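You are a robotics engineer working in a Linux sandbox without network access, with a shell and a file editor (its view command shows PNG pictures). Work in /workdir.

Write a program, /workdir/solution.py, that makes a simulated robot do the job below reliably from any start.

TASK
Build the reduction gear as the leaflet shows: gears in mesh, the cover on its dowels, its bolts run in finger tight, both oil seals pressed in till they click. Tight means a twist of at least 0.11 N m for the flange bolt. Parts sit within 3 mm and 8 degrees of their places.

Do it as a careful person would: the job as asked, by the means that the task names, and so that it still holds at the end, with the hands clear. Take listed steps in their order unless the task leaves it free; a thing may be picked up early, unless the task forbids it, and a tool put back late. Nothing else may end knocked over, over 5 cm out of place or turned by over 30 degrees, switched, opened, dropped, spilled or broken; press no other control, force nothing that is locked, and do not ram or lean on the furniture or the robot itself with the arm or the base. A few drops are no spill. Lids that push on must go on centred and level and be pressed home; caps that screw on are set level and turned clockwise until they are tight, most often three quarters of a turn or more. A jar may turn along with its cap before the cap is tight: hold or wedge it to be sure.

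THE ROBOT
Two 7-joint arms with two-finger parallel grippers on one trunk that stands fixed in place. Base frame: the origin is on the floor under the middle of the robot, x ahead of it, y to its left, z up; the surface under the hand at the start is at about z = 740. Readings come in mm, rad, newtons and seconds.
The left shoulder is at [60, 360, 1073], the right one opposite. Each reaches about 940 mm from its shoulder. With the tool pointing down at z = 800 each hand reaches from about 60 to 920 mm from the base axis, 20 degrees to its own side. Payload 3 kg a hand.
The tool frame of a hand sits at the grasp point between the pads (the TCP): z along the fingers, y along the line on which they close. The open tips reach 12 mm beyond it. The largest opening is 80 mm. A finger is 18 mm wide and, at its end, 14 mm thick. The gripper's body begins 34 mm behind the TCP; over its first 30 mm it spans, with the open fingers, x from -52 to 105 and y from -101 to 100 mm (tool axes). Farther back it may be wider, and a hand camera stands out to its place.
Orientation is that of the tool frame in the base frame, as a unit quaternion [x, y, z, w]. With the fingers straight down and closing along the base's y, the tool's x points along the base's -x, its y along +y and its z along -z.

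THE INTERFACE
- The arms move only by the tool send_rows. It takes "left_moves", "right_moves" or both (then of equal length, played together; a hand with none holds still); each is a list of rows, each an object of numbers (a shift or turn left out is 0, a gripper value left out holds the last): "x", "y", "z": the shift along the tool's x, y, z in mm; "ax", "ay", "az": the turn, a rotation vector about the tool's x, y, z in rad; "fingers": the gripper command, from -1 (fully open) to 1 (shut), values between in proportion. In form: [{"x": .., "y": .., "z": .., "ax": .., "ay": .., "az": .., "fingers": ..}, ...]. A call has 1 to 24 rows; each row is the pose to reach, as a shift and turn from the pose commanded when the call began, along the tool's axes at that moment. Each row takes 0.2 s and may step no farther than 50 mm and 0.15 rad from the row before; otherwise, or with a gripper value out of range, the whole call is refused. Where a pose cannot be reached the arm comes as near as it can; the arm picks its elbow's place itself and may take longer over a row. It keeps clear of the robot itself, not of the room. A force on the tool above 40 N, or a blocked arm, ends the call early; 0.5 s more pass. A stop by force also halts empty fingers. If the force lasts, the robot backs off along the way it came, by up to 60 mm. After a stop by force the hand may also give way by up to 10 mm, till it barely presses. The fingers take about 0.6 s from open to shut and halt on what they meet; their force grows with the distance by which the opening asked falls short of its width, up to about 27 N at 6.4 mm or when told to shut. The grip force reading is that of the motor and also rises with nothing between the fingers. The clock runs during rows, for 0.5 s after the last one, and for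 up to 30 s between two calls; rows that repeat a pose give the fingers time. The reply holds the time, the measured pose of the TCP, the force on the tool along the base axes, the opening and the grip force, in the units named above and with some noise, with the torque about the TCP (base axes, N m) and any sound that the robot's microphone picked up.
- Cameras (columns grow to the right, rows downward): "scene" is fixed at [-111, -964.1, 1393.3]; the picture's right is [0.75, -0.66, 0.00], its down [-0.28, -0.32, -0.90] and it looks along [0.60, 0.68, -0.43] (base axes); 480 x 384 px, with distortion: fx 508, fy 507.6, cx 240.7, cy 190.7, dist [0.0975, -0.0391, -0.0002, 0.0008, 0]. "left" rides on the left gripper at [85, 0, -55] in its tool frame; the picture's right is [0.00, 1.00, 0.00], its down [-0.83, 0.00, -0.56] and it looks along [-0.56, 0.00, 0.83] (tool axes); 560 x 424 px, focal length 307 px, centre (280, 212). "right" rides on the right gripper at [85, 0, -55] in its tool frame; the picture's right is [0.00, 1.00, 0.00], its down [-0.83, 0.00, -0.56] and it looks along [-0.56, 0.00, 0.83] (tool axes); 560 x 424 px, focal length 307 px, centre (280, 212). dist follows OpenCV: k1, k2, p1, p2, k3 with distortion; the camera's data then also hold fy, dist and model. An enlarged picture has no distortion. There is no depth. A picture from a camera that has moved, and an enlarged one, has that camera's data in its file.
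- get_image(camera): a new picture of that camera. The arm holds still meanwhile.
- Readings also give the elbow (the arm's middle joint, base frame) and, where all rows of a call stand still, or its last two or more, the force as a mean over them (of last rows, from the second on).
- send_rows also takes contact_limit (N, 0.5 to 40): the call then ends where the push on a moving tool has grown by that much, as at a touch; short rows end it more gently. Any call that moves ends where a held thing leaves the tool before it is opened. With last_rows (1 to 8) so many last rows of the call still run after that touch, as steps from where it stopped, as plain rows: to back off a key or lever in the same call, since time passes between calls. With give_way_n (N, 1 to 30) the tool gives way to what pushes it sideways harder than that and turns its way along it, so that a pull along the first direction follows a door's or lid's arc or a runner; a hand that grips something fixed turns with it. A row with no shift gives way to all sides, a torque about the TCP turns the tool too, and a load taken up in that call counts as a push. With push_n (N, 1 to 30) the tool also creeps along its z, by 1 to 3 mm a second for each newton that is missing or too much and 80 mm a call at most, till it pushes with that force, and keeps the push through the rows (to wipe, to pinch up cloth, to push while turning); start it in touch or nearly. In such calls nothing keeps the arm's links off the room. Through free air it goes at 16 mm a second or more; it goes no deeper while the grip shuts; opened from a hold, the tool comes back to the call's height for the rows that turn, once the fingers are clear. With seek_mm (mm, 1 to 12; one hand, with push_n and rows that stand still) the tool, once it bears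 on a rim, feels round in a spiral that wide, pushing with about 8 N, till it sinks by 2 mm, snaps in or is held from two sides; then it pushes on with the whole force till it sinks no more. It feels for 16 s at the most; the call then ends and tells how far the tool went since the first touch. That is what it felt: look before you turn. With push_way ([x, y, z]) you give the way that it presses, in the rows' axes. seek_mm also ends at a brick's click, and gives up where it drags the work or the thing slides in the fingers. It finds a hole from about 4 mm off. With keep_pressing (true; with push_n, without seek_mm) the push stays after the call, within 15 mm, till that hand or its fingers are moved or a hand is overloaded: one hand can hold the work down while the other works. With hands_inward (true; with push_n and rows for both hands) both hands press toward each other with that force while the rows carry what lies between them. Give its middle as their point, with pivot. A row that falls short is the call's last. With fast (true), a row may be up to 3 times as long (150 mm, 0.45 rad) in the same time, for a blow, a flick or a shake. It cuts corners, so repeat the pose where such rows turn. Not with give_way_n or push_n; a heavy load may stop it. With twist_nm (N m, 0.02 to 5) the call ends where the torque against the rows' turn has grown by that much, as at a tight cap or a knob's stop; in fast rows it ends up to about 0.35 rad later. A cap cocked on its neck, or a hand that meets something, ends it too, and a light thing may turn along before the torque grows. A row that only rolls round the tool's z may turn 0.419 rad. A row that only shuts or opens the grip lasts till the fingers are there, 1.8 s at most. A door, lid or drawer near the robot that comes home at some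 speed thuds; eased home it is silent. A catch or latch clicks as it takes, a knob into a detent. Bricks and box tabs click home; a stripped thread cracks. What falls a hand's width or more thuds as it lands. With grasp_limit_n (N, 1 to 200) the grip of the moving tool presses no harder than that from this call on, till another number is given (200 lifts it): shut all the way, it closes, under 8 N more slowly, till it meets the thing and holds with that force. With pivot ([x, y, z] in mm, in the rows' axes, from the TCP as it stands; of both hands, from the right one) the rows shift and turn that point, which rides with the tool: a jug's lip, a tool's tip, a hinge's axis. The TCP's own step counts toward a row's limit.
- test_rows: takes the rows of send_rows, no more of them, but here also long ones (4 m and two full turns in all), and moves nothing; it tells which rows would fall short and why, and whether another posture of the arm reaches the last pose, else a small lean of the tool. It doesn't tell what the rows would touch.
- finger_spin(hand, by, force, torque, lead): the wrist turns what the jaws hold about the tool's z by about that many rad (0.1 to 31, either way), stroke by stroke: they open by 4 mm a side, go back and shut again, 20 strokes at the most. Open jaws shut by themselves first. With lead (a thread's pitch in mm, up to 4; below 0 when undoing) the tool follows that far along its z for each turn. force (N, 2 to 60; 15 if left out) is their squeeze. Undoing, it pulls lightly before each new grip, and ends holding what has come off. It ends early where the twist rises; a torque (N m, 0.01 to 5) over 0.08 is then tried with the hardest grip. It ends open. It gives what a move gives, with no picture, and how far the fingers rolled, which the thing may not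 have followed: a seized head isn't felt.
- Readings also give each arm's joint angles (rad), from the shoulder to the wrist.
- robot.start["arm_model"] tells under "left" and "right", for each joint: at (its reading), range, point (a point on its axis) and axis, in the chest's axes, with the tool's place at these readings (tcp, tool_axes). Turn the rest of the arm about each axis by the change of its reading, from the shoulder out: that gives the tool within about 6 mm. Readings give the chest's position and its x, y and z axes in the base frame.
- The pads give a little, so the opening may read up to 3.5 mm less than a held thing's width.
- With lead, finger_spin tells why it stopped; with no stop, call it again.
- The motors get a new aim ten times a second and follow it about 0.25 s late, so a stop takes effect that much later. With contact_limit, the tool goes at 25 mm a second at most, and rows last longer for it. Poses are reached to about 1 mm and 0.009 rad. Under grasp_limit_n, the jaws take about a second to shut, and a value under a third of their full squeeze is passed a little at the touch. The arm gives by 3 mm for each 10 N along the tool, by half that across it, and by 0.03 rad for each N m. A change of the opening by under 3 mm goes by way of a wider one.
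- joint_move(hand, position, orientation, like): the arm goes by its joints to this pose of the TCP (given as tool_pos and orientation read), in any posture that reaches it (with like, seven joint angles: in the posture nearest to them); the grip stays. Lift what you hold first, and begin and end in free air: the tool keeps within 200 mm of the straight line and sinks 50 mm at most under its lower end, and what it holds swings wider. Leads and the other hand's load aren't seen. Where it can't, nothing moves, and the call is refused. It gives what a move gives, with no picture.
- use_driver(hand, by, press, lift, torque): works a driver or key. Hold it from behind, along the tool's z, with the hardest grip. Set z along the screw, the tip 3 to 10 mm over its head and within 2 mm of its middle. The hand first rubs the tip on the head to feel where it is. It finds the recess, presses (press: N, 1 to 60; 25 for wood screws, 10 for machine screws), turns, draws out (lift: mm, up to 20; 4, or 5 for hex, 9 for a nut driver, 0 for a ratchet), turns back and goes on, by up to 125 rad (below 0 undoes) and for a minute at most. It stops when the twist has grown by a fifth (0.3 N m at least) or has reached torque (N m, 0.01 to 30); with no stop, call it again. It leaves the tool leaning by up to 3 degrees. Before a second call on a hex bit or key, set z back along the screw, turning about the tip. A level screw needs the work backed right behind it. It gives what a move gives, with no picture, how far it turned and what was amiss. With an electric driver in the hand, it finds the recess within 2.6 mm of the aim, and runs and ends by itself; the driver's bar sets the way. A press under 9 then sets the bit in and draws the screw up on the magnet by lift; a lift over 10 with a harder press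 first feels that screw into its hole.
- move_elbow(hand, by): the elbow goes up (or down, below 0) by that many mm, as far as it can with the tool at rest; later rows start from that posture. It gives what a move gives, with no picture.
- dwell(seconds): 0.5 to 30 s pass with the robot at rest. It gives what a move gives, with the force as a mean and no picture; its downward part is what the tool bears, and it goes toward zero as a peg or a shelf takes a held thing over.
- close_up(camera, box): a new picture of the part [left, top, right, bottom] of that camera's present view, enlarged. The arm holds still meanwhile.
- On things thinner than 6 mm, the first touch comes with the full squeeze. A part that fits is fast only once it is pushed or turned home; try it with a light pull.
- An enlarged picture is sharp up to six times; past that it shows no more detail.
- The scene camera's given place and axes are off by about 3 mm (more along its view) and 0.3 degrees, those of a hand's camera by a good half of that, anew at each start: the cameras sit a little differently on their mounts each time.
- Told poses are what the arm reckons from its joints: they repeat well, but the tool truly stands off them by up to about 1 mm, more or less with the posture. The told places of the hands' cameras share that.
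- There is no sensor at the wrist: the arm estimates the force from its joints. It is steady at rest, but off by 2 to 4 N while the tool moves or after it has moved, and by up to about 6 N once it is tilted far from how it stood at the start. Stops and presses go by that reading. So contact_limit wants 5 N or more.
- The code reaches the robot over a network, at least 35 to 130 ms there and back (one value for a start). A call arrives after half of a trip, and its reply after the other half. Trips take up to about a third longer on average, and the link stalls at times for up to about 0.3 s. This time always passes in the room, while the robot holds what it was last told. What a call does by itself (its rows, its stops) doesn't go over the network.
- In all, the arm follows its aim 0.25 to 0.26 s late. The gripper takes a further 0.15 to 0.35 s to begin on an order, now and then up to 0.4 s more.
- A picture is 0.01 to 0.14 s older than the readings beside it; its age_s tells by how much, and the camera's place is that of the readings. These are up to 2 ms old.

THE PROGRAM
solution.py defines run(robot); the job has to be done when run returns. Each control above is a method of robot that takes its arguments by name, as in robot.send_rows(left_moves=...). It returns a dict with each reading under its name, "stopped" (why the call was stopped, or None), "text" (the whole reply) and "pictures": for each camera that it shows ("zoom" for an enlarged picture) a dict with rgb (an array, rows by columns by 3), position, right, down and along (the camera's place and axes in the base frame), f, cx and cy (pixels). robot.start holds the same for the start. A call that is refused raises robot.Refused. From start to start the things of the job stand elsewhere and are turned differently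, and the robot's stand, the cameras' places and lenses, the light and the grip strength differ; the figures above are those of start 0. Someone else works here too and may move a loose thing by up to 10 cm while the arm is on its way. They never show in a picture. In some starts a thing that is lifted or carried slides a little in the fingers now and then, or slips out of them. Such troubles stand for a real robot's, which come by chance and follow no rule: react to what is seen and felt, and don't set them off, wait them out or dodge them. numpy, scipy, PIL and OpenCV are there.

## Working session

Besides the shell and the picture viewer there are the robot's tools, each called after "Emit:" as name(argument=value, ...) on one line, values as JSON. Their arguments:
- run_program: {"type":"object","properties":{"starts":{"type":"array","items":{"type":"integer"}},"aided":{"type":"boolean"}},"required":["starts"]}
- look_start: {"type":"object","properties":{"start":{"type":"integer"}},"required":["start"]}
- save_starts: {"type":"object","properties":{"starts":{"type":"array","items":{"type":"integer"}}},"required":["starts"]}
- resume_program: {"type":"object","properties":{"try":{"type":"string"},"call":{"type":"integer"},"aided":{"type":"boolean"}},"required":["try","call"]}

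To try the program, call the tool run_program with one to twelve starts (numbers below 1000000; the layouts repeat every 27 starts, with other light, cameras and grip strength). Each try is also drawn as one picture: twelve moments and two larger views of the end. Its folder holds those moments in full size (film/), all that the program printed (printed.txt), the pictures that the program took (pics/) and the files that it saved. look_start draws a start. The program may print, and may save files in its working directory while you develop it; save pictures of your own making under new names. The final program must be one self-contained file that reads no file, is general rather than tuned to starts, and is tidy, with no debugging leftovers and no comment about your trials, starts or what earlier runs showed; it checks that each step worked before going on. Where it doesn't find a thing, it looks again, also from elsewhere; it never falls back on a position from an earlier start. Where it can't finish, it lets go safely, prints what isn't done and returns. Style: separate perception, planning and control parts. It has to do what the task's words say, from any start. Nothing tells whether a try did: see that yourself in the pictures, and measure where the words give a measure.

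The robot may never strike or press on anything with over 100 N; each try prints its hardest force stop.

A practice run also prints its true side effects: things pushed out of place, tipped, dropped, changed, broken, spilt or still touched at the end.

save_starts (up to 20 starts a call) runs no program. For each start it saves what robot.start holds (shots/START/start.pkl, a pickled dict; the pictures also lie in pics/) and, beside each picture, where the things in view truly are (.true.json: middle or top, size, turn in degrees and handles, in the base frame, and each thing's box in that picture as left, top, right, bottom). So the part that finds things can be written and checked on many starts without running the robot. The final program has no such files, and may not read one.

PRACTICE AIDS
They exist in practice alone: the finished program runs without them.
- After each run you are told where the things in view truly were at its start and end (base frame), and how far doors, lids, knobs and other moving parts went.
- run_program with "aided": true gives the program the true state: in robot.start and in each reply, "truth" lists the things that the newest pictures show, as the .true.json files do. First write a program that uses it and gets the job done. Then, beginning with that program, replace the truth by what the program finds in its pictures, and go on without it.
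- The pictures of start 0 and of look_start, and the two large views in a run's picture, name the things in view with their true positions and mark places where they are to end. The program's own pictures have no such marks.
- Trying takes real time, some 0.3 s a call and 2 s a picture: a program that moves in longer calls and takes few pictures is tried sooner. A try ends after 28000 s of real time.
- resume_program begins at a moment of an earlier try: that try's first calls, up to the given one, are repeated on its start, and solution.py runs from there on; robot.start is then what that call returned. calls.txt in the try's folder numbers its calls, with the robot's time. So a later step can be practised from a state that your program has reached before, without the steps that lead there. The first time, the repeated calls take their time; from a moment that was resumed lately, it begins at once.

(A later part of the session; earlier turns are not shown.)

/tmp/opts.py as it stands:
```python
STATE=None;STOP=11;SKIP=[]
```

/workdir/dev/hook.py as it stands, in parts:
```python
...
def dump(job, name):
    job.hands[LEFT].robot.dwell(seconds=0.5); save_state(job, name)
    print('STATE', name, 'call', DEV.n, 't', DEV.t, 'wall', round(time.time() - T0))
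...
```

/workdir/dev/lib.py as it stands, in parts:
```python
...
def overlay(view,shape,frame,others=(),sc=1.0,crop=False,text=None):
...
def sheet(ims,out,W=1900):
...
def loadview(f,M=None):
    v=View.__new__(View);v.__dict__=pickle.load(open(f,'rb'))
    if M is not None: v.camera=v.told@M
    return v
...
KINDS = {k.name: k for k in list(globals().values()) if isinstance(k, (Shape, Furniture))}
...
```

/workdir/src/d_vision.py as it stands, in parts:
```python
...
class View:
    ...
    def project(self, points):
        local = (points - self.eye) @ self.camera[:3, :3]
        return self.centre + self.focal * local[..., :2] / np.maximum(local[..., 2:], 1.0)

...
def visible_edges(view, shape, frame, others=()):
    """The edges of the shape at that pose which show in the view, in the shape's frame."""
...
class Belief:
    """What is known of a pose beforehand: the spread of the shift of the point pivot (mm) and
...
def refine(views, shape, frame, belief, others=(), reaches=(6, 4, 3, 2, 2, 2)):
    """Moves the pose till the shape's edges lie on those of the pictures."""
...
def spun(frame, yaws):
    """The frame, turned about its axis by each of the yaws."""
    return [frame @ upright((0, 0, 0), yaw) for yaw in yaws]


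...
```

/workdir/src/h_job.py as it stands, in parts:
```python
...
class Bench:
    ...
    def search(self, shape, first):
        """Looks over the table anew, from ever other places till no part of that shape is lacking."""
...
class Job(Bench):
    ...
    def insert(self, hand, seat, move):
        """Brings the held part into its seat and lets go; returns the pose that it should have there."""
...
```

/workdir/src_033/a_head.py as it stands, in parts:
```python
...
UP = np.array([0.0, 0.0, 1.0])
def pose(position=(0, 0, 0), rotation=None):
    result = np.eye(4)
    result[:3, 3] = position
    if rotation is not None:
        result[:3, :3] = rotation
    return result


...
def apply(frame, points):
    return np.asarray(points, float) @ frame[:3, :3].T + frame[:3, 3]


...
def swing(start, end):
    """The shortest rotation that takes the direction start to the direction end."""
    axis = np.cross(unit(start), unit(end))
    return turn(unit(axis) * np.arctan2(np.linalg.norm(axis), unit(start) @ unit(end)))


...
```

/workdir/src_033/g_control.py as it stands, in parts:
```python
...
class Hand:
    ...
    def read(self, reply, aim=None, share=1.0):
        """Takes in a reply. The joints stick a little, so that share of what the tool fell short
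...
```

View /workdir/dev/a.png

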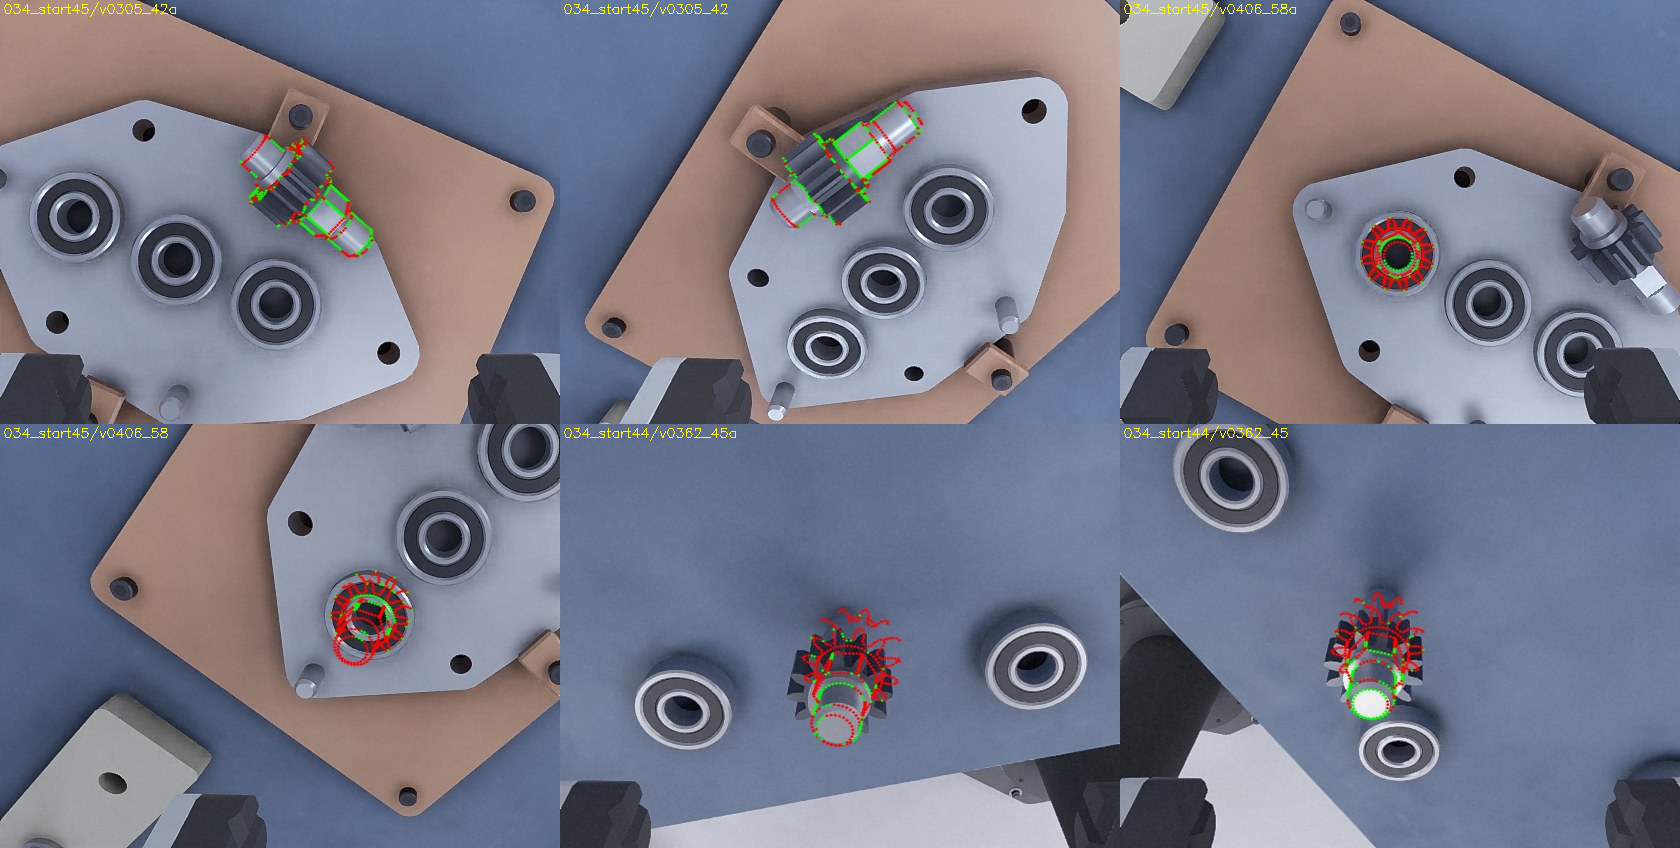

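```bash
cd /workdir; cat > dev/b2.py <<'E'
import sys,re
run=sys.argv[1];mx=int(sys.argv[2]) if len(sys.argv)>2 else 16
only=sys.argv[3:] 
sec=None;out={}
for l in open(f'/workdir/runs/{run}/log.txt'):
    l=l.rstrip()
    if l.startswith('=='): sec=l;out[sec]=[];continue
    if sec is None: continue
    if re.search(r'^  \d+ (gap|stroke|push)|^STATE|^  v[\d_]+ (refine|standing|best)|^     middle|straighten|dropped on purpose',l): continue
    m=re.search(r'lower err \[(.*?)\]',l)
    if m:
        if abs(float(m.group(1).split()[2]))<1.2: continue
        l=l.split(' j ')[0]
    m=re.search(r'seated .* (0\.\d\d) ',l)
    if m and float(m.group(1))<0.35: continue
    m=re.search(r'held .* (0\.\d\d) moved \[(.*?)\] turned \[(.*?)\]',l)
    if m and float(m.group(1))>0.5 and max(abs(float(x)) for x in m.group(2).split())<1: continue
    l=re.sub(r'(-?\d+\.\d)\d',r'\1',l) if not re.search(r' 0\.\d\d \[',l) else re.sub(r'(\[.*)',lambda m:re.sub(r'\.\d+','',m.group(1)),l)
    l=re.sub(r'\s+',' ',l).replace('short pinion shaft','SP').replace('output shaft','OS').replace('long pinion shaft','LP')
    out[sec].append(l[:150])
for s,ls in out.items():
    if only and not any(o in s for o in only): continue
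    if len(ls)<=2: continue
    print(s,len(ls));print('\n'.join(ls[:mx]))
    if len(ls)>mx: print('   ...',ls[-1])
E
python dev/b2.py 034_start46 22; python dev/b2.py 034_start54 22
```

```text
== lower middle bearing 4
 plan left bearing strain 22.2 lean 15 pick 12 place -12
 60 lower err [ 0.4 -0.2 2.3] F [-1.3 0.8 -0.1]
 61 lower err [ 0.2 -0.3 1.8] F [-2.3 1.2 3.2]
 64 lower err [ 0.4 -0.2 2.5] F [-1.3 0.6 2.1]
== lower input bearing 6
 plan left bearing strain 24.3 lean 15 pick -12 place 44
lower input bearing: the fingers did not close on the bearing
 search0112 left guesses 3 1 s [594. 16. 745.] | [596. 14. 745.] | [816. 330. 759.]
 v0116_10 stray bearing 0.73 [-193 19 -24] yaw -1 tilt [ 0. -0.]
 v0120_11 stray bearing 0.70 [-193 19 -24] yaw -1 tilt [0. 0.]
 plan left bearing strain 24.3 lean 15 pick -19 place 44
== left dowel 3
 plan right dowel strain 27.6 lean 26 pick -18 place 40
DROPPED dowel row 10 of 13 from [ 611.5 -170.8 743.8] near [789.4 73.0 817.1]
 v0152_17 seated dowel 0.50 [ 0. 71 -23] yaw -0 tilt [0 0]
== near dowel 10
 plan right dowel strain 22.4 lean 18 pick -0 place -4
DROPPED dowel row 7 of 10 from [ 637.6 -206.4 743.7] near [746.2 -19.5 816.9 ]
 search0183 right guesses 8 2 s [ 744. -324. 818.] | [730. -40. 754.] | [726. -32. 754.] | [706. -22. 754.] | [788. -2. 773.] | [702. 34. 744.]
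 v0189_24 stray dowel 0.27 [-133 -219 -1. ] yaw 92 tilt [-40 31]
 v0193_25 stray dowel 0.25 [ -44 -327 23] yaw 6 tilt [ 7 -6]
 v0197_26 stray dowel 0.72 [-54 -35 -14] yaw 2 tilt [0 0]
 v0201_27 stray dowel 0.71 [-54 -35 -14] yaw 3 tilt [0 0]
 plan right dowel strain 22.4 lean 18 pick 16 place -4
 215 lower err [0.3 0.2 7.3] F [ 0.8 0.3 -1.6]
 v0219_30 seated dowel 0.71 [-43 -20 -13] yaw -16 tilt [-0 -0]
== middle shaft 14
 plan left SP strain 23.9 lean 16 pick 12 place -12
middle shaft: the SP slipped out of the fingers
 search0242 left guesses 0 2 s
 v0246_32 stray SP 0.42 [ 9 187 -20] yaw 82 tilt [ 0 -0]
 search0257 right guesses 2 2 s [750. -10. 778.] | [ 746. -326. 828.]
 v0261_34 stray SP 0.20 [-25 8 -11] yaw -7 tilt [-53 -5]
 v0265_35 stray SP 0.22 [ -39 -367 58] yaw 6 tilt [-6 56]
 search0276 left guesses 4 2 s [524. 330. 754.] | [530. 570. 754.] | [992. -52. 794.] | [772. 160. 754.]
 v0280_36 stray SP 0.13 [-269 339 14 ] yaw 1 tilt [ 1 -57]
 v0284_37 stray SP 0.12 [-270 563 20] yaw 180 tilt [53 -0]
 v0288_38 stray SP 0.44 [224 -58 -28] yaw -0 tilt [-19 13]
 plan_step NONE 72 s
 plan_step NONE 85 s
FAILED middle shaft no arm can bring the SP to its place
== output shaft 22
 plan left OS strain 22.9 lean 16 pick 7 place -12
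DROPPED OS row 9 of 12 from [801.9 249.0 744.4] near [789.6 -39.3 871.5]
 v0302_41 seated OS 0.31 [ 0 -38 -10] yaw 0 tilt [-0 0]
 search0314 left guesses 9 3 s [814. 282. 764.] | [794. 120. 750.] | [780. 288. 764.] | [798. 146. 750.] | [882. -80. 750.] | [882. -76. 750.]
 v0318_43 stray OS 0.26 [ 12 313 -20] yaw 3 tilt [ 2 -56 ]
 v0322_44 stray OS 0.26 [ 12 313 -20] yaw 2 tilt [ 2 -56]
 v0326_45 stray OS 0.27 [ 34 118 -16] yaw -3 tilt [-56 0]
 v0330_46 stray OS 0.37 [ -5 266 -21] yaw -3 tilt [0 0]
 v0334_47 stray OS 0.26 [ 35 147 -16] yaw -173 tilt [-57 -1]
 search0345 right guesses 4 5 s [882. -72. 750.] | [880. -76. 750.] | [754. -12. 774.] | [784. 152. 750.]
 v0349_49 stray OS 0.57 [ 37 -66 -4] yaw -167 tilt [56 -5]
 v0353_50 stray OS 0.59 [ 37 -66 -4] yaw -165 tilt [56 -5]
 plan right OS strain 32.5 lean 128 pick -5 place -125 DETOUR to [635.3 -9.1 750. ]
 v0370_51 stray OS 0.49 [-153 -9 -12] yaw -37 tilt [-33 -46]
 plan left OS strain 33.0 lean -40 pick 54 place 88
 389 lower err [ 1.1 -0.7 3.7] F [1.5 1.1 1.7]
 391 move right z 118.5 err [-0.9 0.1 -6.6] F [-1.1 -1.3 0.5] gap 4.5 j [ 0.6 1.0 -0.4 1.0 0.4 1. -3.0] {}
OS: the OS stays too high
 search0406 left guesses 7 1 s [794. 122. 750.] | [814. 282. 764.] | [780. 288. 764.] | [798. 144. 750.] | [782. 146. 750.] | [796. 272. 764.]
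 v0410_56 stray OS 0.62 [ -0 -38 -4] yaw -5 tilt [0 0]
 v0415_57 stray OS 0.58 [ -0 -37 -5] yaw 0 tilt [ 0 -0 ]
 plan right OS strain 22.3 lean 16 pick 7 place 8
== sleeve 9
 plan right sleeve strain 22.2 lean 20 pick -18 place 8
 [443 send_rows t=1111.2] heard: thud
DROPPED sleeve row 2 of 18 from [ 787.7 -426.7 739.7] near [ 788.1 -397.0 889.7]
 search0455 right guesses 12 1 s [776. 128. 748.] | [794. 128. 748.] | [798. 128. 748.] | [774. 128. 748.] | [ 630. -210. 760.] | [ 620. -172. 760.]
 v0461_63 stray sleeve 0.58 [ -1 -425 -23] yaw 2 tilt [-0. -0.]
 v0467_64 stray sleeve 0.63 [ -1 -425 -23] yaw 4 tilt [-0. -0.]
 plan right sleeve strain 24.0 lean 20 pick -79 place 8
Not done: middle shaft, lower gear, upper gear, input shaft, upper middle bearing, upper output bearing, upper input bearing, cover, right bolt, near 
END call 487 t 1194.9 wall 2293
== left dowel 13
 plan right dowel strain 27.4 lean 26 pick -6 place 40
DROPPED dowel row 9 of 12 from [ 682.7 -181.9 743.9] near [791.0 73.4 817.3 ]
 v0127_15 seated dowel 0.44 [ -0 71 -21] yaw 0 tilt [-0 0]
 search0141 right guesses 2 1 s [ 706. -338. 818.] | [ 604. -248. 754.]
 v0147_19 stray dowel 0.28 [-111 -176 0] yaw -102 tilt [44 21]
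 v0151_20 stray dowel 0.26 [ -96 -340 38] yaw -37 tilt [14 46 ]
 v0157_21 stray dowel 0.29 [-201 -244 -16] yaw 96 tilt [56 -5]
 search0168 left guesses 1 2 s [778. 38. 773.]
 v0172_22 stray dowel 0.70 [-11 40 5 ] yaw -5 tilt [ 0 -0]
 v0176_23 stray dowel 0.73 [-11 40 5] yaw -12 tilt [ 0 -0]
 plan left dowel strain 23.3 lean 18 pick -7 place -52
 190 lower err [ 0.1 -0.2 7.0] F [ 0.8 -1.2 0.4]
 v0194_26 seated dowel 0.83 [ 0 71 -13] yaw -57 tilt [-0 0]
== near dowel 40
 plan right dowel strain 22.4 lean 18 pick -6 place -4
DROPPED dowel row 2 of 10 from [ 687.6 -226.2 744.0] near [ 718.8 -123.6 817.6]
 search0220 right guesses 7 3 s [ 716. -170. 744.] | [ 716. -170. 744.] | [ 712. -170. 744.] | [ 704. -172. 744.] | [524. -46. 744.] | [714. 100. 760.
 v0226_29 stray dowel 0.35 [-117 -218 -5] yaw 1 tilt [ -1 -54]
 v0232_30 stray dowel 0.52 [ -56 -169 -16] yaw -109 tilt [-57 -3]
 v0238_31 stray dowel 0.52 [ -56 -169 -16. ] yaw -127 tilt [-57 -3]
 plan right dowel strain 25.1 lean -76 pick 4 place -76 DETOUR to [ 748.3 -193.6 744. ]
 248 lower err [0.7 0.2 2.7] F [-1.7 0.6 1.1]
 v0256_32 stray dowel 0.55 [ -40 -194 -17] yaw 15 tilt [-14 55]
 plan right dowel strain 27.8 lean -76 pick -75 place -75 DETOUR to [ 748.5 -193.5 744. ]
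 266 lower err [0.1 0.0 1.3] F [-2.7 1.3 3.2]
 v0274_33 stray dowel 0.51 [ -41 -192 -18] yaw 14 tilt [-14 55]
 plan right dowel strain 27.8 lean -52 pick -75 place -75 DETOUR to [ 748.6 -193.5 744. ]
 v0292_34 stray dowel 0.58 [ -49 -166 -19] yaw 15 tilt [ 15 -55]
 plan right dowel strain 42.3 lean 104 pick -74 place -154 DETOUR to [667.6 -83.9 744. ]
 v0312_35 stray dowel 0.56 [-147 -96 -19] yaw -62 tilt [51 25 ]
 plan left dowel strain 46.6 lean 94 pick 26 place 126 DETOUR to [ 663.2 -101.2 744. ]
 v0331_36 stray dowel 0.60 [-127 -99 -21 ] yaw 35 tilt [-34 45]
 plan right dowel strain 44.2 lean -86 pick -53 place -53 DETOUR to [ 663.3 -101.2 744. ]
 v0349_37 stray dowel 0.62 [-126 -101 -19] yaw 35 tilt [-34 45]
 plan right dowel strain 31.1 lean -65 pick -53 place -53 DETOUR to [ 663.4 -101.1 744. ]
 v0367_38 stray dowel 0.60 [-143 -79 -20] yaw 37 tilt [ 35 -45]
   ... FAILED near dowel the dowel could not be fitted
== middle shaft 28
 plan left SP strain 24.0 lean 16 pick 19 place -12
DROPPED SP row 5 of 8 from [835.7 171.9 744.5] near [792.0 -0.8 849.0]
 search0503 left guesses 1 2 s [804. 34. 783.]
 v0507_52 stray SP 0.19 [ 47 130 30] yaw 2 tilt [-2 50]
 v0511_53 stray SP 0.37 [10 36 5] yaw -3 tilt [ 0 -0]
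 search0522 right guesses 1 5 s [840. 278. 768.]
 v0526_55 stray SP 0.24 [ 28 290 -7] yaw -0 tilt [52 3]
 search0537 left guesses 12 3 s [948. 266. 814.] | [520. 326. 754.] | [948. -24. 834.] | [812. 34. 778.] | [946. 214. 814.] | [946. 230. 814.]
 v0541_56 stray SP 0.24 [122 255 45] yaw 84 tilt [56 -9]
 v0545_57 stray SP 0.16 [-304 342 22] yaw -180 tilt [54 -0]
 v0549_58 stray SP 0.35 [178 -44 74] yaw 9 tilt [-6 45]
 v0553_59 stray SP 0.34 [ -5 39 -10] yaw -1 tilt [19 -4]
 search0564 right guesses 12 3 s [938. 98. 794.] | [944. -34. 834.] | [ 752. -304. 754.] | [926. -64. 794.] | [916. 124. 754.] | [930. -22. 794.]
 v0568_61 stray SP 0.36 [130 120 37] yaw 4 tilt [ 52 -13]
 v0572_62 stray SP 0.27 [123 -39 47] yaw 83 tilt [57 -0]
 v0577_63 stray SP 0.14 [ -33 -278 26] yaw -46 tilt [-26 -43]
 v0581_64 stray SP 0.29 [147 -37 -18] yaw -12 tilt [-11 -23]
 search0592 left guesses 6 3 s [762. 20. 778.] | [948. 120. 814.] | [818. 42. 778.] | [782. -72. 778.] | [ 696. -160. 754.] | [530. 618. 754.]
 v0596_65 stray SP 0.20 [-30 30 -8] yaw 29 tilt [ 36 -43]
 v0600_66 stray SP 0.28 [158 125 2] yaw 7 tilt [ 4 29]
 v0604_67 stray SP 0.36 [11 36 4 ] yaw -0 tilt [-0 0]
 v0608_68 stray SP 0.20 [-14 -77 -13] yaw -21 tilt [20 53]
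   ... FAILED middle shaft a SP is nowhere to be seen
== output shaft 4
 plan_step NONE 56 s
FAILED OS no arm can bring the OS to its place
Not done: near dowel, middle shaft, OS, lower gear, upper gear, sleeve, input shaft, upper middle bearing, upper output bearing, upper input bearing, 
END call 640 t 1597.7 wall 2542
```

```bash
cd /workdir; python dev/b2.py 034_start55 20; python dev/b2.py 034_start56 18 | cut -c1-130
```

```text
== lower output bearing 4
 plan left bearing strain 26.0 lean 22 pick 6 place -40
 82 lower err [0.2 0.0 1.5] F [1.3 0.9 2.4]
 83 lower err [0.2 0.2 1.3] F [ 0. -0.1 3. ]
 86 lower err [ 0.2 -0.8 2.1] F [ 0.2 -0.6 2. ]
== left dowel 9
 plan left dowel strain 25.2 lean 18 pick -18 place -52
DROPPED dowel row 7 of 10 from [627.5 -68.8 744.2] near [791.4 70.2 817.1]
 search0140 left guesses 2 1 s [756. 40. 768.] | [ 848. -222. 796.]
 v0144_17 stray dowel 0.29 [-140 -64 -3] yaw -104 tilt [-52 -11]
 v0148_18 stray dowel 0.66 [-35 40 -0] yaw -6 tilt [1 0]
 v0152_19 stray dowel 0.67 [-35 40 -0] yaw -5 tilt [ 1 -0]
 plan left dowel strain 23.3 lean 18 pick -11 place -52
 v0159_20 held dowel 0.7 moved [-0.6 -0.1 1.1] turned [-0.8 0.8 0. ] gap 7.3
 v0167_22 seated dowel 0.83 [ 0 70 -12] yaw -46 tilt [-0 0]
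== near dowel 52
 plan right dowel strain 22.4 lean 18 pick 6 place -4
DROPPED dowel row 4 of 7 from [ 631.5 -111.6 743.9] near [746.1 -18.7 817.2]
 v0186_25 seated dowel 0.19 [-43 -20 -15] yaw 0 tilt [ 0 -0]
 v0189_26 seated dowel 0.11 [-43 -20 -15] yaw 0 tilt [ 0 -0]
 search0199 right guesses 4 1 s [722. -24. 754.] | [722. -26. 754.] | [722. -26. 754.] | [ 522. -114. 744.]
 v0204_28 stray dowel 0.36 [-170 -106 -1] yaw -9 tilt [ -5 -51 ]
 v0210_29 stray dowel 0.54 [-59 -13 -10] yaw -25 tilt [-24 -51]
 plan_step 15 s
 v0216_30 stray dowel 0.58 [-71 -38 -10] yaw -23 tilt [23 52]
 plan_step 17 s
 SHOVE right dowel strain 24.1 by [ 3. -31.8 0. ] from [709.6 -26. 773.0]
 v0229_31 stray dowel 0.24 [-72 -50 8] yaw -62 tilt [51 25]
near dowel: the dowel is gone
 search0247 right guesses 3 1 s [722. -26. 754.] | [720. -26. 754.] | [722. -26. 754.]
 v0251_35 stray dowel 0.36 [-54 -27 9] yaw -104 tilt [-33 -19]
 v0257_36 stray dowel 0.54 [-72 -40 -10] yaw -24 tilt [24 52. ]
 v0263_37 stray dowel 0.57 [-59 -13 -9] yaw -24 tilt [-24 -52]
 SHOVE right dowel strain 34.6 by [ -6.6 -14.5 0. ] from [710.6 -19.0 770.1]
 v0276_38 stray dowel 0.39 [-69 -40 -9] yaw -32 tilt [17 49]
near dowel: the dowel is gone
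   ... FAILED near dowel the dowel could not be fitted
== middle shaft 107
 plan left SP strain 24.1 lean 16 pick 24 place -12
DROPPED SP row 5 of 9 from [810.5 195.9 744.3] near [792.2 -0.1 849.6]
 search0481 left guesses 4 4 s [822. 66. 764.] | [724. -18. 764.] | [836. 88. 764.] | [728. -22. 764.]
 v0485_59 stray SP 0.17 [ 33 164 45] yaw 7 tilt [-7 49]
 v0489_60 stray SP 0.47 [26 53 8] yaw -45 tilt [28 45]
 v0493_61 stray SP 0.43 [27 53 9] yaw -47 tilt [28 44]
 plan left SP strain 87.4 lean 128 pick 62 place 118 DETOUR to [667.3 21.6 753.7]
 v0508_62 stray SP 0.38 [-128 26 -6] yaw 35 tilt [-25 49]
middle shaft: the SP is gone
 search0520 right guesses 5 2 s [650. 44. 754.] | [654. 32. 754.] | [722. -28. 775.] | [726. -24. 764.] | [726. -22. 764.]
 v0524_64 stray SP 0.40 [-128 26 -6] yaw 36 tilt [-25 49]
 v0528_65 stray SP 0.37 [-128 26 -9] yaw 33 tilt [-25 50 ]
 v0532_66 stray SP 0.24 [-68 -29 13] yaw -2 tilt [-1 43]
 search0543 left guesses 5 3 s [652. 44. 754.] | [650. 44. 754.] | [724. -18. 764.] | [728. -22. 764.] | [664. 46. 754.]
 v0547_67 stray SP 0.43 [-127 25 -6 ] yaw 37 tilt [-25 49]
 v0552_68 stray SP 0.40 [-128 26 -6] yaw 36 tilt [-25 49]
middle shaft: the SP is gone
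 search0564 right guesses 5 3 s [650. 46. 754.] | [654. 32. 754.] | [726. -24. 764.] | [722. -24. 764.] | [726. -22. 764.]
 v0568_70 stray SP 0.40 [-128 26 -5] yaw 38 tilt [-25 49]
 v0572_71 stray SP 0.36 [-128 26 -8] yaw 33 tilt [-25 50]
   ... FAILED middle shaft the SP could not be fitted
== output shaft 29
 plan left OS strain 22.8 lean 16 pick 8 place -12
DROPPED OS row 7 of 12 from [800.8 257.1 744.3] near [789.2 -8.2 868.8]
 search1086 left guesses 1 2 s [786. 0. 779.]
 v1090_140 stray OS 0.22 [ -3 219 -11] yaw 9 tilt [-9 56]
 v1094_141 stray OS 0.51 [ 0 34 14] yaw -5 tilt [ -4 -57]
 v1098_142 stray OS 0.52 [ 1 34 15] yaw -5 tilt [ -4 -57]
 plan left OS strain 66.6 lean -86 pick 85 place 25 DETOUR to [694.7 153.5 750. ]
 v1114_143 stray OS 0.44 [-96 152 -14] yaw -65 tilt [-52 -23]
 plan left OS strain 29.5 lean -40 pick 25 place 88
OS: the OS slipped out of the fingers
 search1133 left guesses 4 1 s [664. 150. 750.] | [658. 132. 750.] | [658. 134. 750.] | [660. 142. 750.]
 v1137_144 stray OS 0.44 [-95 152 -14] yaw -71 tilt [-52 -23]
 v1141_145 stray OS 0.43 [-95 152 -14 ] yaw -72 tilt [-52 -23]
 plan left OS strain 23.7 lean -86 pick 25 place 45 DETOUR to [731.2 210.8 750. ]
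 v1155_146 stray OS 0.46 [-59 210 -14] yaw -50 tilt [-40 -40]
 plan left OS strain 29.0 lean -40 pick 45 place 88
 v1162_147 held OS 0.4 moved [ 0.1 -0.1 0.5] turned [-0.2 -0.3 5.3] gap 11.2
 1167 lower err [ 0.2 -0.3 9.7] F [-0.4 -0.9 -0.4]
 1168 lower err [ 0.1 -0.1 9.7] F [ 0.4 -0.8 -0.1]
 1171 lower err [ 0.5 -0.0 9.8] F [-0.3 -1.4 -0.9]
   ...  plan right OS strain 22.3 lean 16 pick 8 place 8
== sleeve 10
 plan right sleeve strain 22.2 lean 20 pick -6 place 8
 [1238 send_rows t=3604.0] heard: thud
DROPPED sleeve row 6 of 14 from [ 704.7 -258.2 739.7] near [ 747.1 -149.0 890.9]
 search1250 right guesses 6 2 s [ 686. -220. 748.] | [ 686. -216. 748.] | [ 686. -218. 748.] | [630. -64. 760.] | [ 634. -108. 760.] | [ 636. -114. 76
 v1256_158 stray sleeve 0.66 [-100 -218 -23] yaw -3 tilt [ 0. -0.]
 v1262_159 stray sleeve 0.72 [-100 -218 -23] yaw -8 tilt [-0. -0.]
 plan right sleeve strain 22.2 lean 20 pick -2 place 8
 v1278_162 seated sleeve 0.81 [ -0 -38 20 ] yaw 2 tilt [0 0]
Not done: near dowel, middle shaft, lower gear, upper gear, input shaft, upper middle bearing, upper output bearing, upper input bearing, cover, right
END call 1282 t 3680.4 wall 5447
== lower middle bearing 10
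 plan left bearing strain 22.2 lean 15 pick 12 place -12
 [54 send_rows t=102.3] stopped in row 9 (left hand): the held thing left the tool; the commanded pose is now the measured one
lower middle bearing: the bearing slipped out of the fingers
 search0066 left guesses 3 2 s [690. 300. 745.] | [688. 304. 745.] | [686. 298. 745.]
 v0070_2 stray bearing 0.03 [-108 304 0] yaw -0 tilt [15 1]
 v0074_3 stray bearing 0.09 [-105 289 -0] yaw -1 tilt [-10 -17]
 search0085 right guesses 2 1 s [740. 256. 745.] | [746. -10. 769.]
 v0089_5 stray bearing 0.70 [-51 262 -23] yaw 3 tilt [0. 0.]
 v0094_6 stray bearing 0.78 [-51 262 -23] yaw 5 tilt [-0. 0.]
 plan left bearing strain 22.9 lean 15 pick -31 place -12
== lower input bearing 6
 plan left bearing strain 24.7 lean 15 pick 6 place 44
 148 lower err [ 0.2 -0.1 1.5] F [0.9 1.6 1. ]
 149 lower err [ 0.1 -0.1 1.4] F [0.3 1.9 2.9]
 152 lower err [-0.0 -0.5 2.4] F [1.3 1. 0.4]
 155 lower err [0.7 0.1 2.0] F [3.5 0.3 3.1]
 158 lower err [-0.1 -0.7 2.0] F [ 0.7 -0.3 3.9]
== left dowel 3
 168 move left z 172.2 err [ 0.1 0.9 -4.0] F [0.3 0.5 1. ] gap 79.8 j [-0.4 0.2 0.3 2.2 -0.1 0.6 -2.8] {}
 plan right dowel strain 27.5 lean 26 pick -6 place 40
DROPPED dowel row 9 of 12 from [ 671.9 -176.2 744.1] near [792.2 73.0 817.1]
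== near dowel 33
 plan right dowel strain 22.4 lean 18 pick 0 place -4
DROPPED dowel row 7 of 10 from [ 647.1 -212.0 744.1] near [747.9 -20.2 818.0]
 search0217 right guesses 4 1 s [724. -42. 754.] | [726. -42. 754.] | [722. -42. 754.] | [ 848. -290. 805.]
 v0223_27 stray dowel 0.26 [-135 -227 5] yaw 51 tilt [-20 36]
 v0229_28 stray dowel 0.59 [-73 -47 -5 ] yaw -62 tilt [50 26]
 v0236_29 stray dowel 0.45 [-51 -35 -2] yaw -93 tilt [-47 -23]
 plan left dowel strain 26.8 lean -65 pick 26 place 26 DETOUR to [667.5 -38.8 744. ]
 246 lower err [-0.3 -0.7 1.7] F [0.5 2.1 5.8]
 v0254_30 stray dowel 0.60 [-121 -38 -20] yaw -69 tilt [-51 -25]
 plan left dowel strain 44.0 lean -86 pick 27 place 27 DETOUR to [667.4 -38.6 744. ]
 v0272_31 stray dowel 0.62 [-147 -50 -20] yaw -63 tilt [51 25]
 plan left dowel strain 50.8 lean 94 pick 27 place 107 DETOUR to [659.0 -58.4 744. ]
 v0291_32 stray dowel 0.57 [-139. -30 -20] yaw 16 tilt [ 16 -54]
 plan right dowel strain 54.5 lean 94 pick -74 place -134 DETOUR to [664.6 -34.8 744. ]
 v0309_33 stray dowel 0.58 [-127 -35 -22] yaw -45 tilt [-39 -41]
 plan left dowel strain 51.2 lean -52 pick 46 place 46 DETOUR to [664.6 -34.8 744. ]
 v0327_34 stray dowel 0.62 [-123 -34 -20] yaw -46 tilt [-39 -41]
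 plan left dowel strain 46.2 lean -86 pick 46 place 46 DETOUR to [664.6 -34.8 744. ]
   ... FAILED near dowel the dowel could not be fitted
== middle shaft 25
 plan left SP strain 24.2 lean 16 pick -24 place -12
DROPPED SP row 6 of 9 from [842.5 196.8 744.0] near [792.9 -1.1 848.4]
 v0477_43 seated SP 0.08 [ 0 0 -6] yaw -103 tilt [ 0 -0]
 search0491 left guesses 1 4 s [808. 258. 768.]
 v0495_46 stray SP 0.14 [ 84 176 20] yaw 112 tilt [-37 24]
 v0499_47 stray SP 0.24 [ 36 254 -35] yaw 11 tilt [-6 0]
 search0510 right guesses 1 4 s [820. -18. 777.]
 v0514_49 stray SP 0.37 [35 3 19] yaw 3 tilt [ 0 -54]
 search0525 left guesses 2 2 s [522. 330. 754.] | [528. 572. 754.]
 v0529_50 stray SP 0.15 [-229 318 -12] yaw 17 tilt [-56 0]
 v0533_51 stray SP 0.13 [-238 554 -1] yaw 0 tilt [-57 0]
 search0544 right guesses 10 2 s [824. -16. 777.] | [756. 2. 777.] | [ 992. -248. 794.] | [ 988. -256. 794.] | [ 684. -304. 754.] 
 v0548_53 stray SP 0.38 [35 3 18] yaw 1 tilt [ 0 -55]
 v0552_54 stray SP 0.18 [-33 10 -20] yaw -2 tilt [-41 -9]
 v0556_55 stray SP 0.27 [ 213 -222 48] yaw -42 tilt [-11 -42]
 v0560_56 stray SP 0.17 [-114 -329 -6] yaw 2 tilt [-2 57]
 search0571 left guesses 2 2 s [522. 614. 754.] | [ 688. -152. 754.]
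 v0575_57 stray SP 0.21 [-240 595 3] yaw -179 tilt [-56 0]
   ... FAILED middle shaft a SP is nowhere to be seen
== output shaft 28
 plan left OS strain 22.9 lean 16 pick 10 place -16
DROPPED OS row 9 of 12 from [820.4 254.8 744.2] near [791.0 -38.2 870.3]
 search0637 left guesses 2 2 s [ 852. -100. 760.] | [ 852. -102. 760.]
 v0641_68 stray OS 0.24 [ 31 223 43] yaw 21 tilt [-20 53 ]
 v0645_69 stray OS 0.40 [ 72 -116 -20 ] yaw 7 tilt [-27 43]
 search0656 right guesses 2 3 s [820. -24. 774.] | [ 852. -102. 760.]
 v0660_71 stray OS 0.33 [-16 -42 -17] yaw 0 tilt [35 8]
 v0664_72 stray OS 0.39 [ 79 -122 -22] yaw 22 tilt [-30 42]
 search0675 left guesses 4 2 s [520. 336. 750.] | [ 854. -102. 760.] | [ 852. -102. 760.] | [526. 596. 750.]
 v0679_73 stray OS 0.22 [-262 360 -3] yaw -0 tilt [ -0 -57]
 v0683_74 stray OS 0.33 [ 23 -47 -11] yaw 38 tilt [ 35 -45]
 v0687_75 stray OS 0.22 [-269 529 -15] yaw -0 tilt [ 0 57]
 search0698 right guesses 4 2 s [824. -24. 774.] | [756. -2. 774.] | [ 852. -102. 760.] | [ 852. -116. 760.]
 v0702_77 stray OS 0.30 [ 46 3 -17 ] yaw -21 tilt [ -5 -26]
 v0706_78 stray OS 0.30 [ 14 6 -10] yaw 0 tilt [-34 -14]
 v0710_79 stray OS 0.41 [ 79 -123 -21] yaw 22 tilt [-30 43]
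 search0721 left guesses 2 1 s [522. 616. 750.] | [ 854. -102. 760.]
 v0725_80 stray OS 0.19 [-245 604 -19] yaw -0 tilt [-53 -0]
   ...  v0789_90 seated OS 0.73 [ -0 -38 -4] yaw 14 tilt [0 0]
== sleeve 10
 plan right sleeve strain 22.3 lean 20 pick -6 place 8
 [803 send_rows t=2284.8] heard: thud
DROPPED sleeve row 2 of 18 from [ 827.1 -424.1 740.3] near [ 824.5 -394.0 890.0]
 search0815 right guesses 13 2 s [832. 256. 762.] | [830. 220. 762.] | [ 822. -424. 748.] | [ 662. -176. 760.] | [ 678. -168. 760.
 v0821_93 stray sleeve 0.58 [ 37 -424 -23] yaw 8 tilt [0. 0.]
 v0827_94 stray sleeve 0.61 [ 37 -425 -23] yaw 13 tilt [ 0. -0.]
 plan right sleeve strain 23.2 lean 20 pick -58 place 8
 v0843_97 seated sleeve 0.52 [ -0 -38 21] yaw 80 tilt [-2 -0]
Not done: near dowel, middle shaft, lower gear, upper gear, input shaft, upper middle bearing, upper output bearing, upper input b
END call 847 t 2370.3 wall 3831
```

```bash
cd /workdir; cat > dev/t_set.py <<'E'
# builds dev/strays.pkl: one entry per distinct close-view pair of run 034
exec(open('/workdir/dev/lib.py').read())
import re
out=[]
for run in sorted(glob.glob('/workdir/runs/034_*')):
    name=os.path.basename(run);L=open(run+'/log.txt').read().split('\n')
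    states=[]
    for i,l in enumerate(L):
        m=re.match(r'STATE (\w+) call (\d+)',l)
        if m: states.append(m.group(1))
        m=re.match(r'  (search\d+) ',l)
        if m: states.append(m.group(1))
        m=re.match(r'  (v\d+_\d+) stray (.*?) (\d\.\d\d) ',l)
        if m:
            mm=re.match(r'\s+middle \[(.*?)\] axis \[(.*?)\]',L[i-1])
            mid=np.array(mm.group(1).split(),float);ax=np.array(mm.group(2).split(),float)
            e=dict(run=name,v=m.group(1),shape=m.group(2),score=float(m.group(3)),mid=mid,axis=ax,state=states[-1])
            same=[o for o in out if o['run']==name and o['shape']==e['shape'] and np.linalg.norm(o['mid']-mid)<(12 if e['score']>0.3 else 30)]
            if len(same)<(2 if e['score']>0.36 and e['shape']!='dowel' else 1): out.append(e)
pickle.dump(out,open('/workdir/dev/strays.pkl','wb'))
from collections import Counter
print(len(out),Counter(e['shape'] for e in out))
for e in out:
    if e['score']>0.355 and 'shaft' in e['shape']: print(e['run'][-2:],e['v'],e['shape'][:5],e['score'],e['mid'].round(),e['axis'])
E
python dev/t_set.py
```

```text
178 Counter({'short pinion shaft': 77, 'output shaft': 39, 'dowel': 30, 'sleeve': 25, 'bearing': 7})
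44 v0329_41 short 0.39 [842. 137. 752.] [ 0.71 -0.66 -0.25]
44 v0344_43 short 0.51 [842. 136. 754.] [ 0.71 -0.65 -0.28]
44 v0505_67 short 0.37 [791.  41. 754.] [-0.11 -0.22  0.97]
44 v0539_71 outpu 0.51 [684. 229. 748.] [-0.25 -0.97 -0.06]
44 v0543_72 outpu 0.53 [684. 229. 748.] [-0.24 -0.97 -0.05]
44 v0580_75 outpu 0.5 [700. 270. 748.] [-0.24 -0.97 -0.05]
44 v0620_80 outpu 0.68 [789. -38. 804.] [0. 0. 1.]
44 v0625_81 outpu 0.63 [790. -39. 804.] [ 0. -0.  1.]
45 v0305_42 short 0.42 [829. -34. 777.] [-0.27 -0.92 -0.28]
45 v0343_47 short 0.41 [829. -34. 776.] [-0.27 -0.91 -0.32]
45 v0406_58 short 0.48 [791.  38. 769.] [0.03 0.   1.  ]
45 v0411_59 short 0.42 [790.  38. 768.] [0.23 0.26 0.94]
45 v0511_69 short 0.39 [789.  40. 754.] [ 0.1  -0.17  0.98]
45 v0757_93 outpu 0.5 [855. 112. 756.] [ 0.48 -0.86  0.18]
45 v0761_94 outpu 0.48 [855. 112. 757.] [ 0.48 -0.86  0.17]
45 v0771_95 outpu 0.48 [844. 109. 758.] [ 0.26 -0.97  0.02]
45 v0785_96 outpu 0.47 [746. 223. 749.] [-0.42 -0.91 -0.06]
46 v0246_32 short 0.42 [799. 187. 770.] [ 0. -0.  1.]
46 v0288_38 short 0.44 [1005.  -54.  760.] [-0.34  0.24  0.91]
46 v0330_46 outpu 0.37 [785. 266. 787.] [0.   0.01 1.  ]
46 v0349_49 outpu 0.57 [870. -71. 755.] [ 0.99 -0.09 -0.11]
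46 v0353_50 outpu 0.59 [870. -71. 755.] [ 0.99 -0.09 -0.11]
46 v0370_51 outpu 0.49 [610. -45. 748.] [-0.59 -0.81 -0.05]
46 v0410_56 outpu 0.62 [789. -39. 803.] [0. 0. 1.]
46 v0415_57 outpu 0.58 [789. -38. 803.] [ 0.01 -0.01  1.  ]
54 v0511_53 short 0.37 [801.  36. 796.] [ 0.01 -0.    1.  ]
54 v0568_61 short 0.36 [945. 114. 810.] [ 0.91 -0.24  0.33]
55 v0489_60 short 0.47 [830.  74. 763.] [ 0.5   0.79 -0.35]
55 v0493_61 short 0.43 [830.  74. 764.] [ 0.49  0.78 -0.39]
55 v0508_62 short 0.38 [650.  50. 751.] [-0.44  0.86 -0.24]
55 v0524_64 short 0.4 [650.  50. 751.] [-0.44  0.86 -0.24]
55 v1094_141 outpu 0.51 [787.  -9. 777.] [-0.09 -1.   -0.03]
55 v1098_142 outpu 0.52 [787.  -9. 777.] [-0.09 -1.   -0.04]
55 v1114_143 outpu 0.44 [654. 135. 747.] [-0.91 -0.42 -0.04]
55 v1137_144 outpu 0.44 [655. 135. 747.] [-0.91 -0.42 -0.04]
55 v1155_146 outpu 0.46 [700. 180. 748.] [-0.7  -0.71 -0.03]
55 v1205_151 outpu 0.62 [790. -39. 802.] [0.01 0.   1.  ]
55 v1210_152 outpu 0.66 [789. -37. 804.] [ 0.01 -0.01  1.  ]
56 v0514_49 short 0.37 [826. -22. 776.] [ 0.02 -0.96 -0.29]
56 v0548_53 short 0.38 [827. -22. 775.] [ 0.02 -0.96 -0.27]
56 v0645_69 outpu 0.4 [842. -84. 763.] [-0.48  0.75  0.44]
56 v0664_72 outpu 0.39 [847. -90. 759.] [-0.53  0.75  0.4 ]
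56 v0756_86 outpu 0.56 [835. -73. 766.] [ 0.54 -0.81 -0.24]
56 v0773_87 outpu 0.56 [610. -46. 747.] [-0.43 -0.9  -0.05]
```

```bash
cd /workdir; cat > dev/t_true.py <<'E'
exec(open('/workdir/dev/lib.py').read())
S={(e['run'][-2:],e['v'][:5]):e for e in pickle.load(open('/workdir/dev/strays.pkl','rb'))}
ims=[]
for key in [('44','v0329'),('45','v0305'),('46','v0246'),('55','v0508'),('56','v0548'),('55','v1114'),('56','v0645')]:
    e=S[key];shape=KINDS[e['shape']];vs=[loadview(f"/workdir/runs/{e['run']}/{e['v']}{a}.pkl") for a in ('a','')]
    R=swing(UP,e['axis']);f=pose(e['mid']-R@shape.middle,R)
    b=Belief(f,(3,)*3,(5,)*3,shape.middle)
    r=refine(vs,shape.rough,f,b)
    fits=[refine(vs,shape,g,Belief(g,(3,)*3,(5,)*3,shape.middle)) for g in spun(r.frame,range(0,60,6))]
    t=max(fits,key=lambda f:f.score);print(key,round(r.score,2),[round(f.score,2) for f in fits])
    for v in vs:
        im=overlay(v,shape,t.frame,sc=2.2,crop=True,text=f'{key} {t.score:.2f}');ims.append(im)
        if v is vs[0]:
            u=v.project(apply(t.frame,visible_edges(v,shape,t.frame)[0]));a=np.maximum(u.min(0)-9,0).astype(int);b=(u.max(0)+9).astype(int)
            ims.insert(-1,cv2.resize(v.rgb[a[1]:b[1],a[0]:b[0]],None,fx=2.2,fy=2.2,interpolation=cv2.INTER_CUBIC))
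sheet(ims,'/workdir/dev/a.png',1950)
E
python dev/t_true.py
```

```text
('44', 'v0329') 0.42 [0.33, 0.48, 0.49, 0.49, 0.49, 0.45, 0.34, 0.38, 0.39, 0.39]
('45', 'v0305') 0.42 [0.39, 0.37, 0.38, 0.38, 0.35, 0.49, 0.5, 0.5, 0.49, 0.49]
('46', 'v0246') 0.41 [0.37, 0.38, 0.53, 0.53, 0.53, 0.38, 0.38, 0.47, 0.48, 0.48]
('55', 'v0508') 0.38 [0.42, 0.5, 0.5, 0.5, 0.48, 0.33, 0.39, 0.39, 0.39, 0.28]
('56', 'v0548') 0.38 [0.45, 0.45, 0.45, 0.44, 0.34, 0.31, 0.35, 0.35, 0.28, 0.45]
('55', 'v1114') 0.44 [0.52, 0.52, 0.52, 0.52, 0.52, 0.52, 0.52, 0.42, 0.51, 0.52]
('56', 'v0645') 0.39 [0.45, 0.45, 0.42, 0.41, 0.41, 0.41, 0.42, 0.42, 0.43, 0.43]
```

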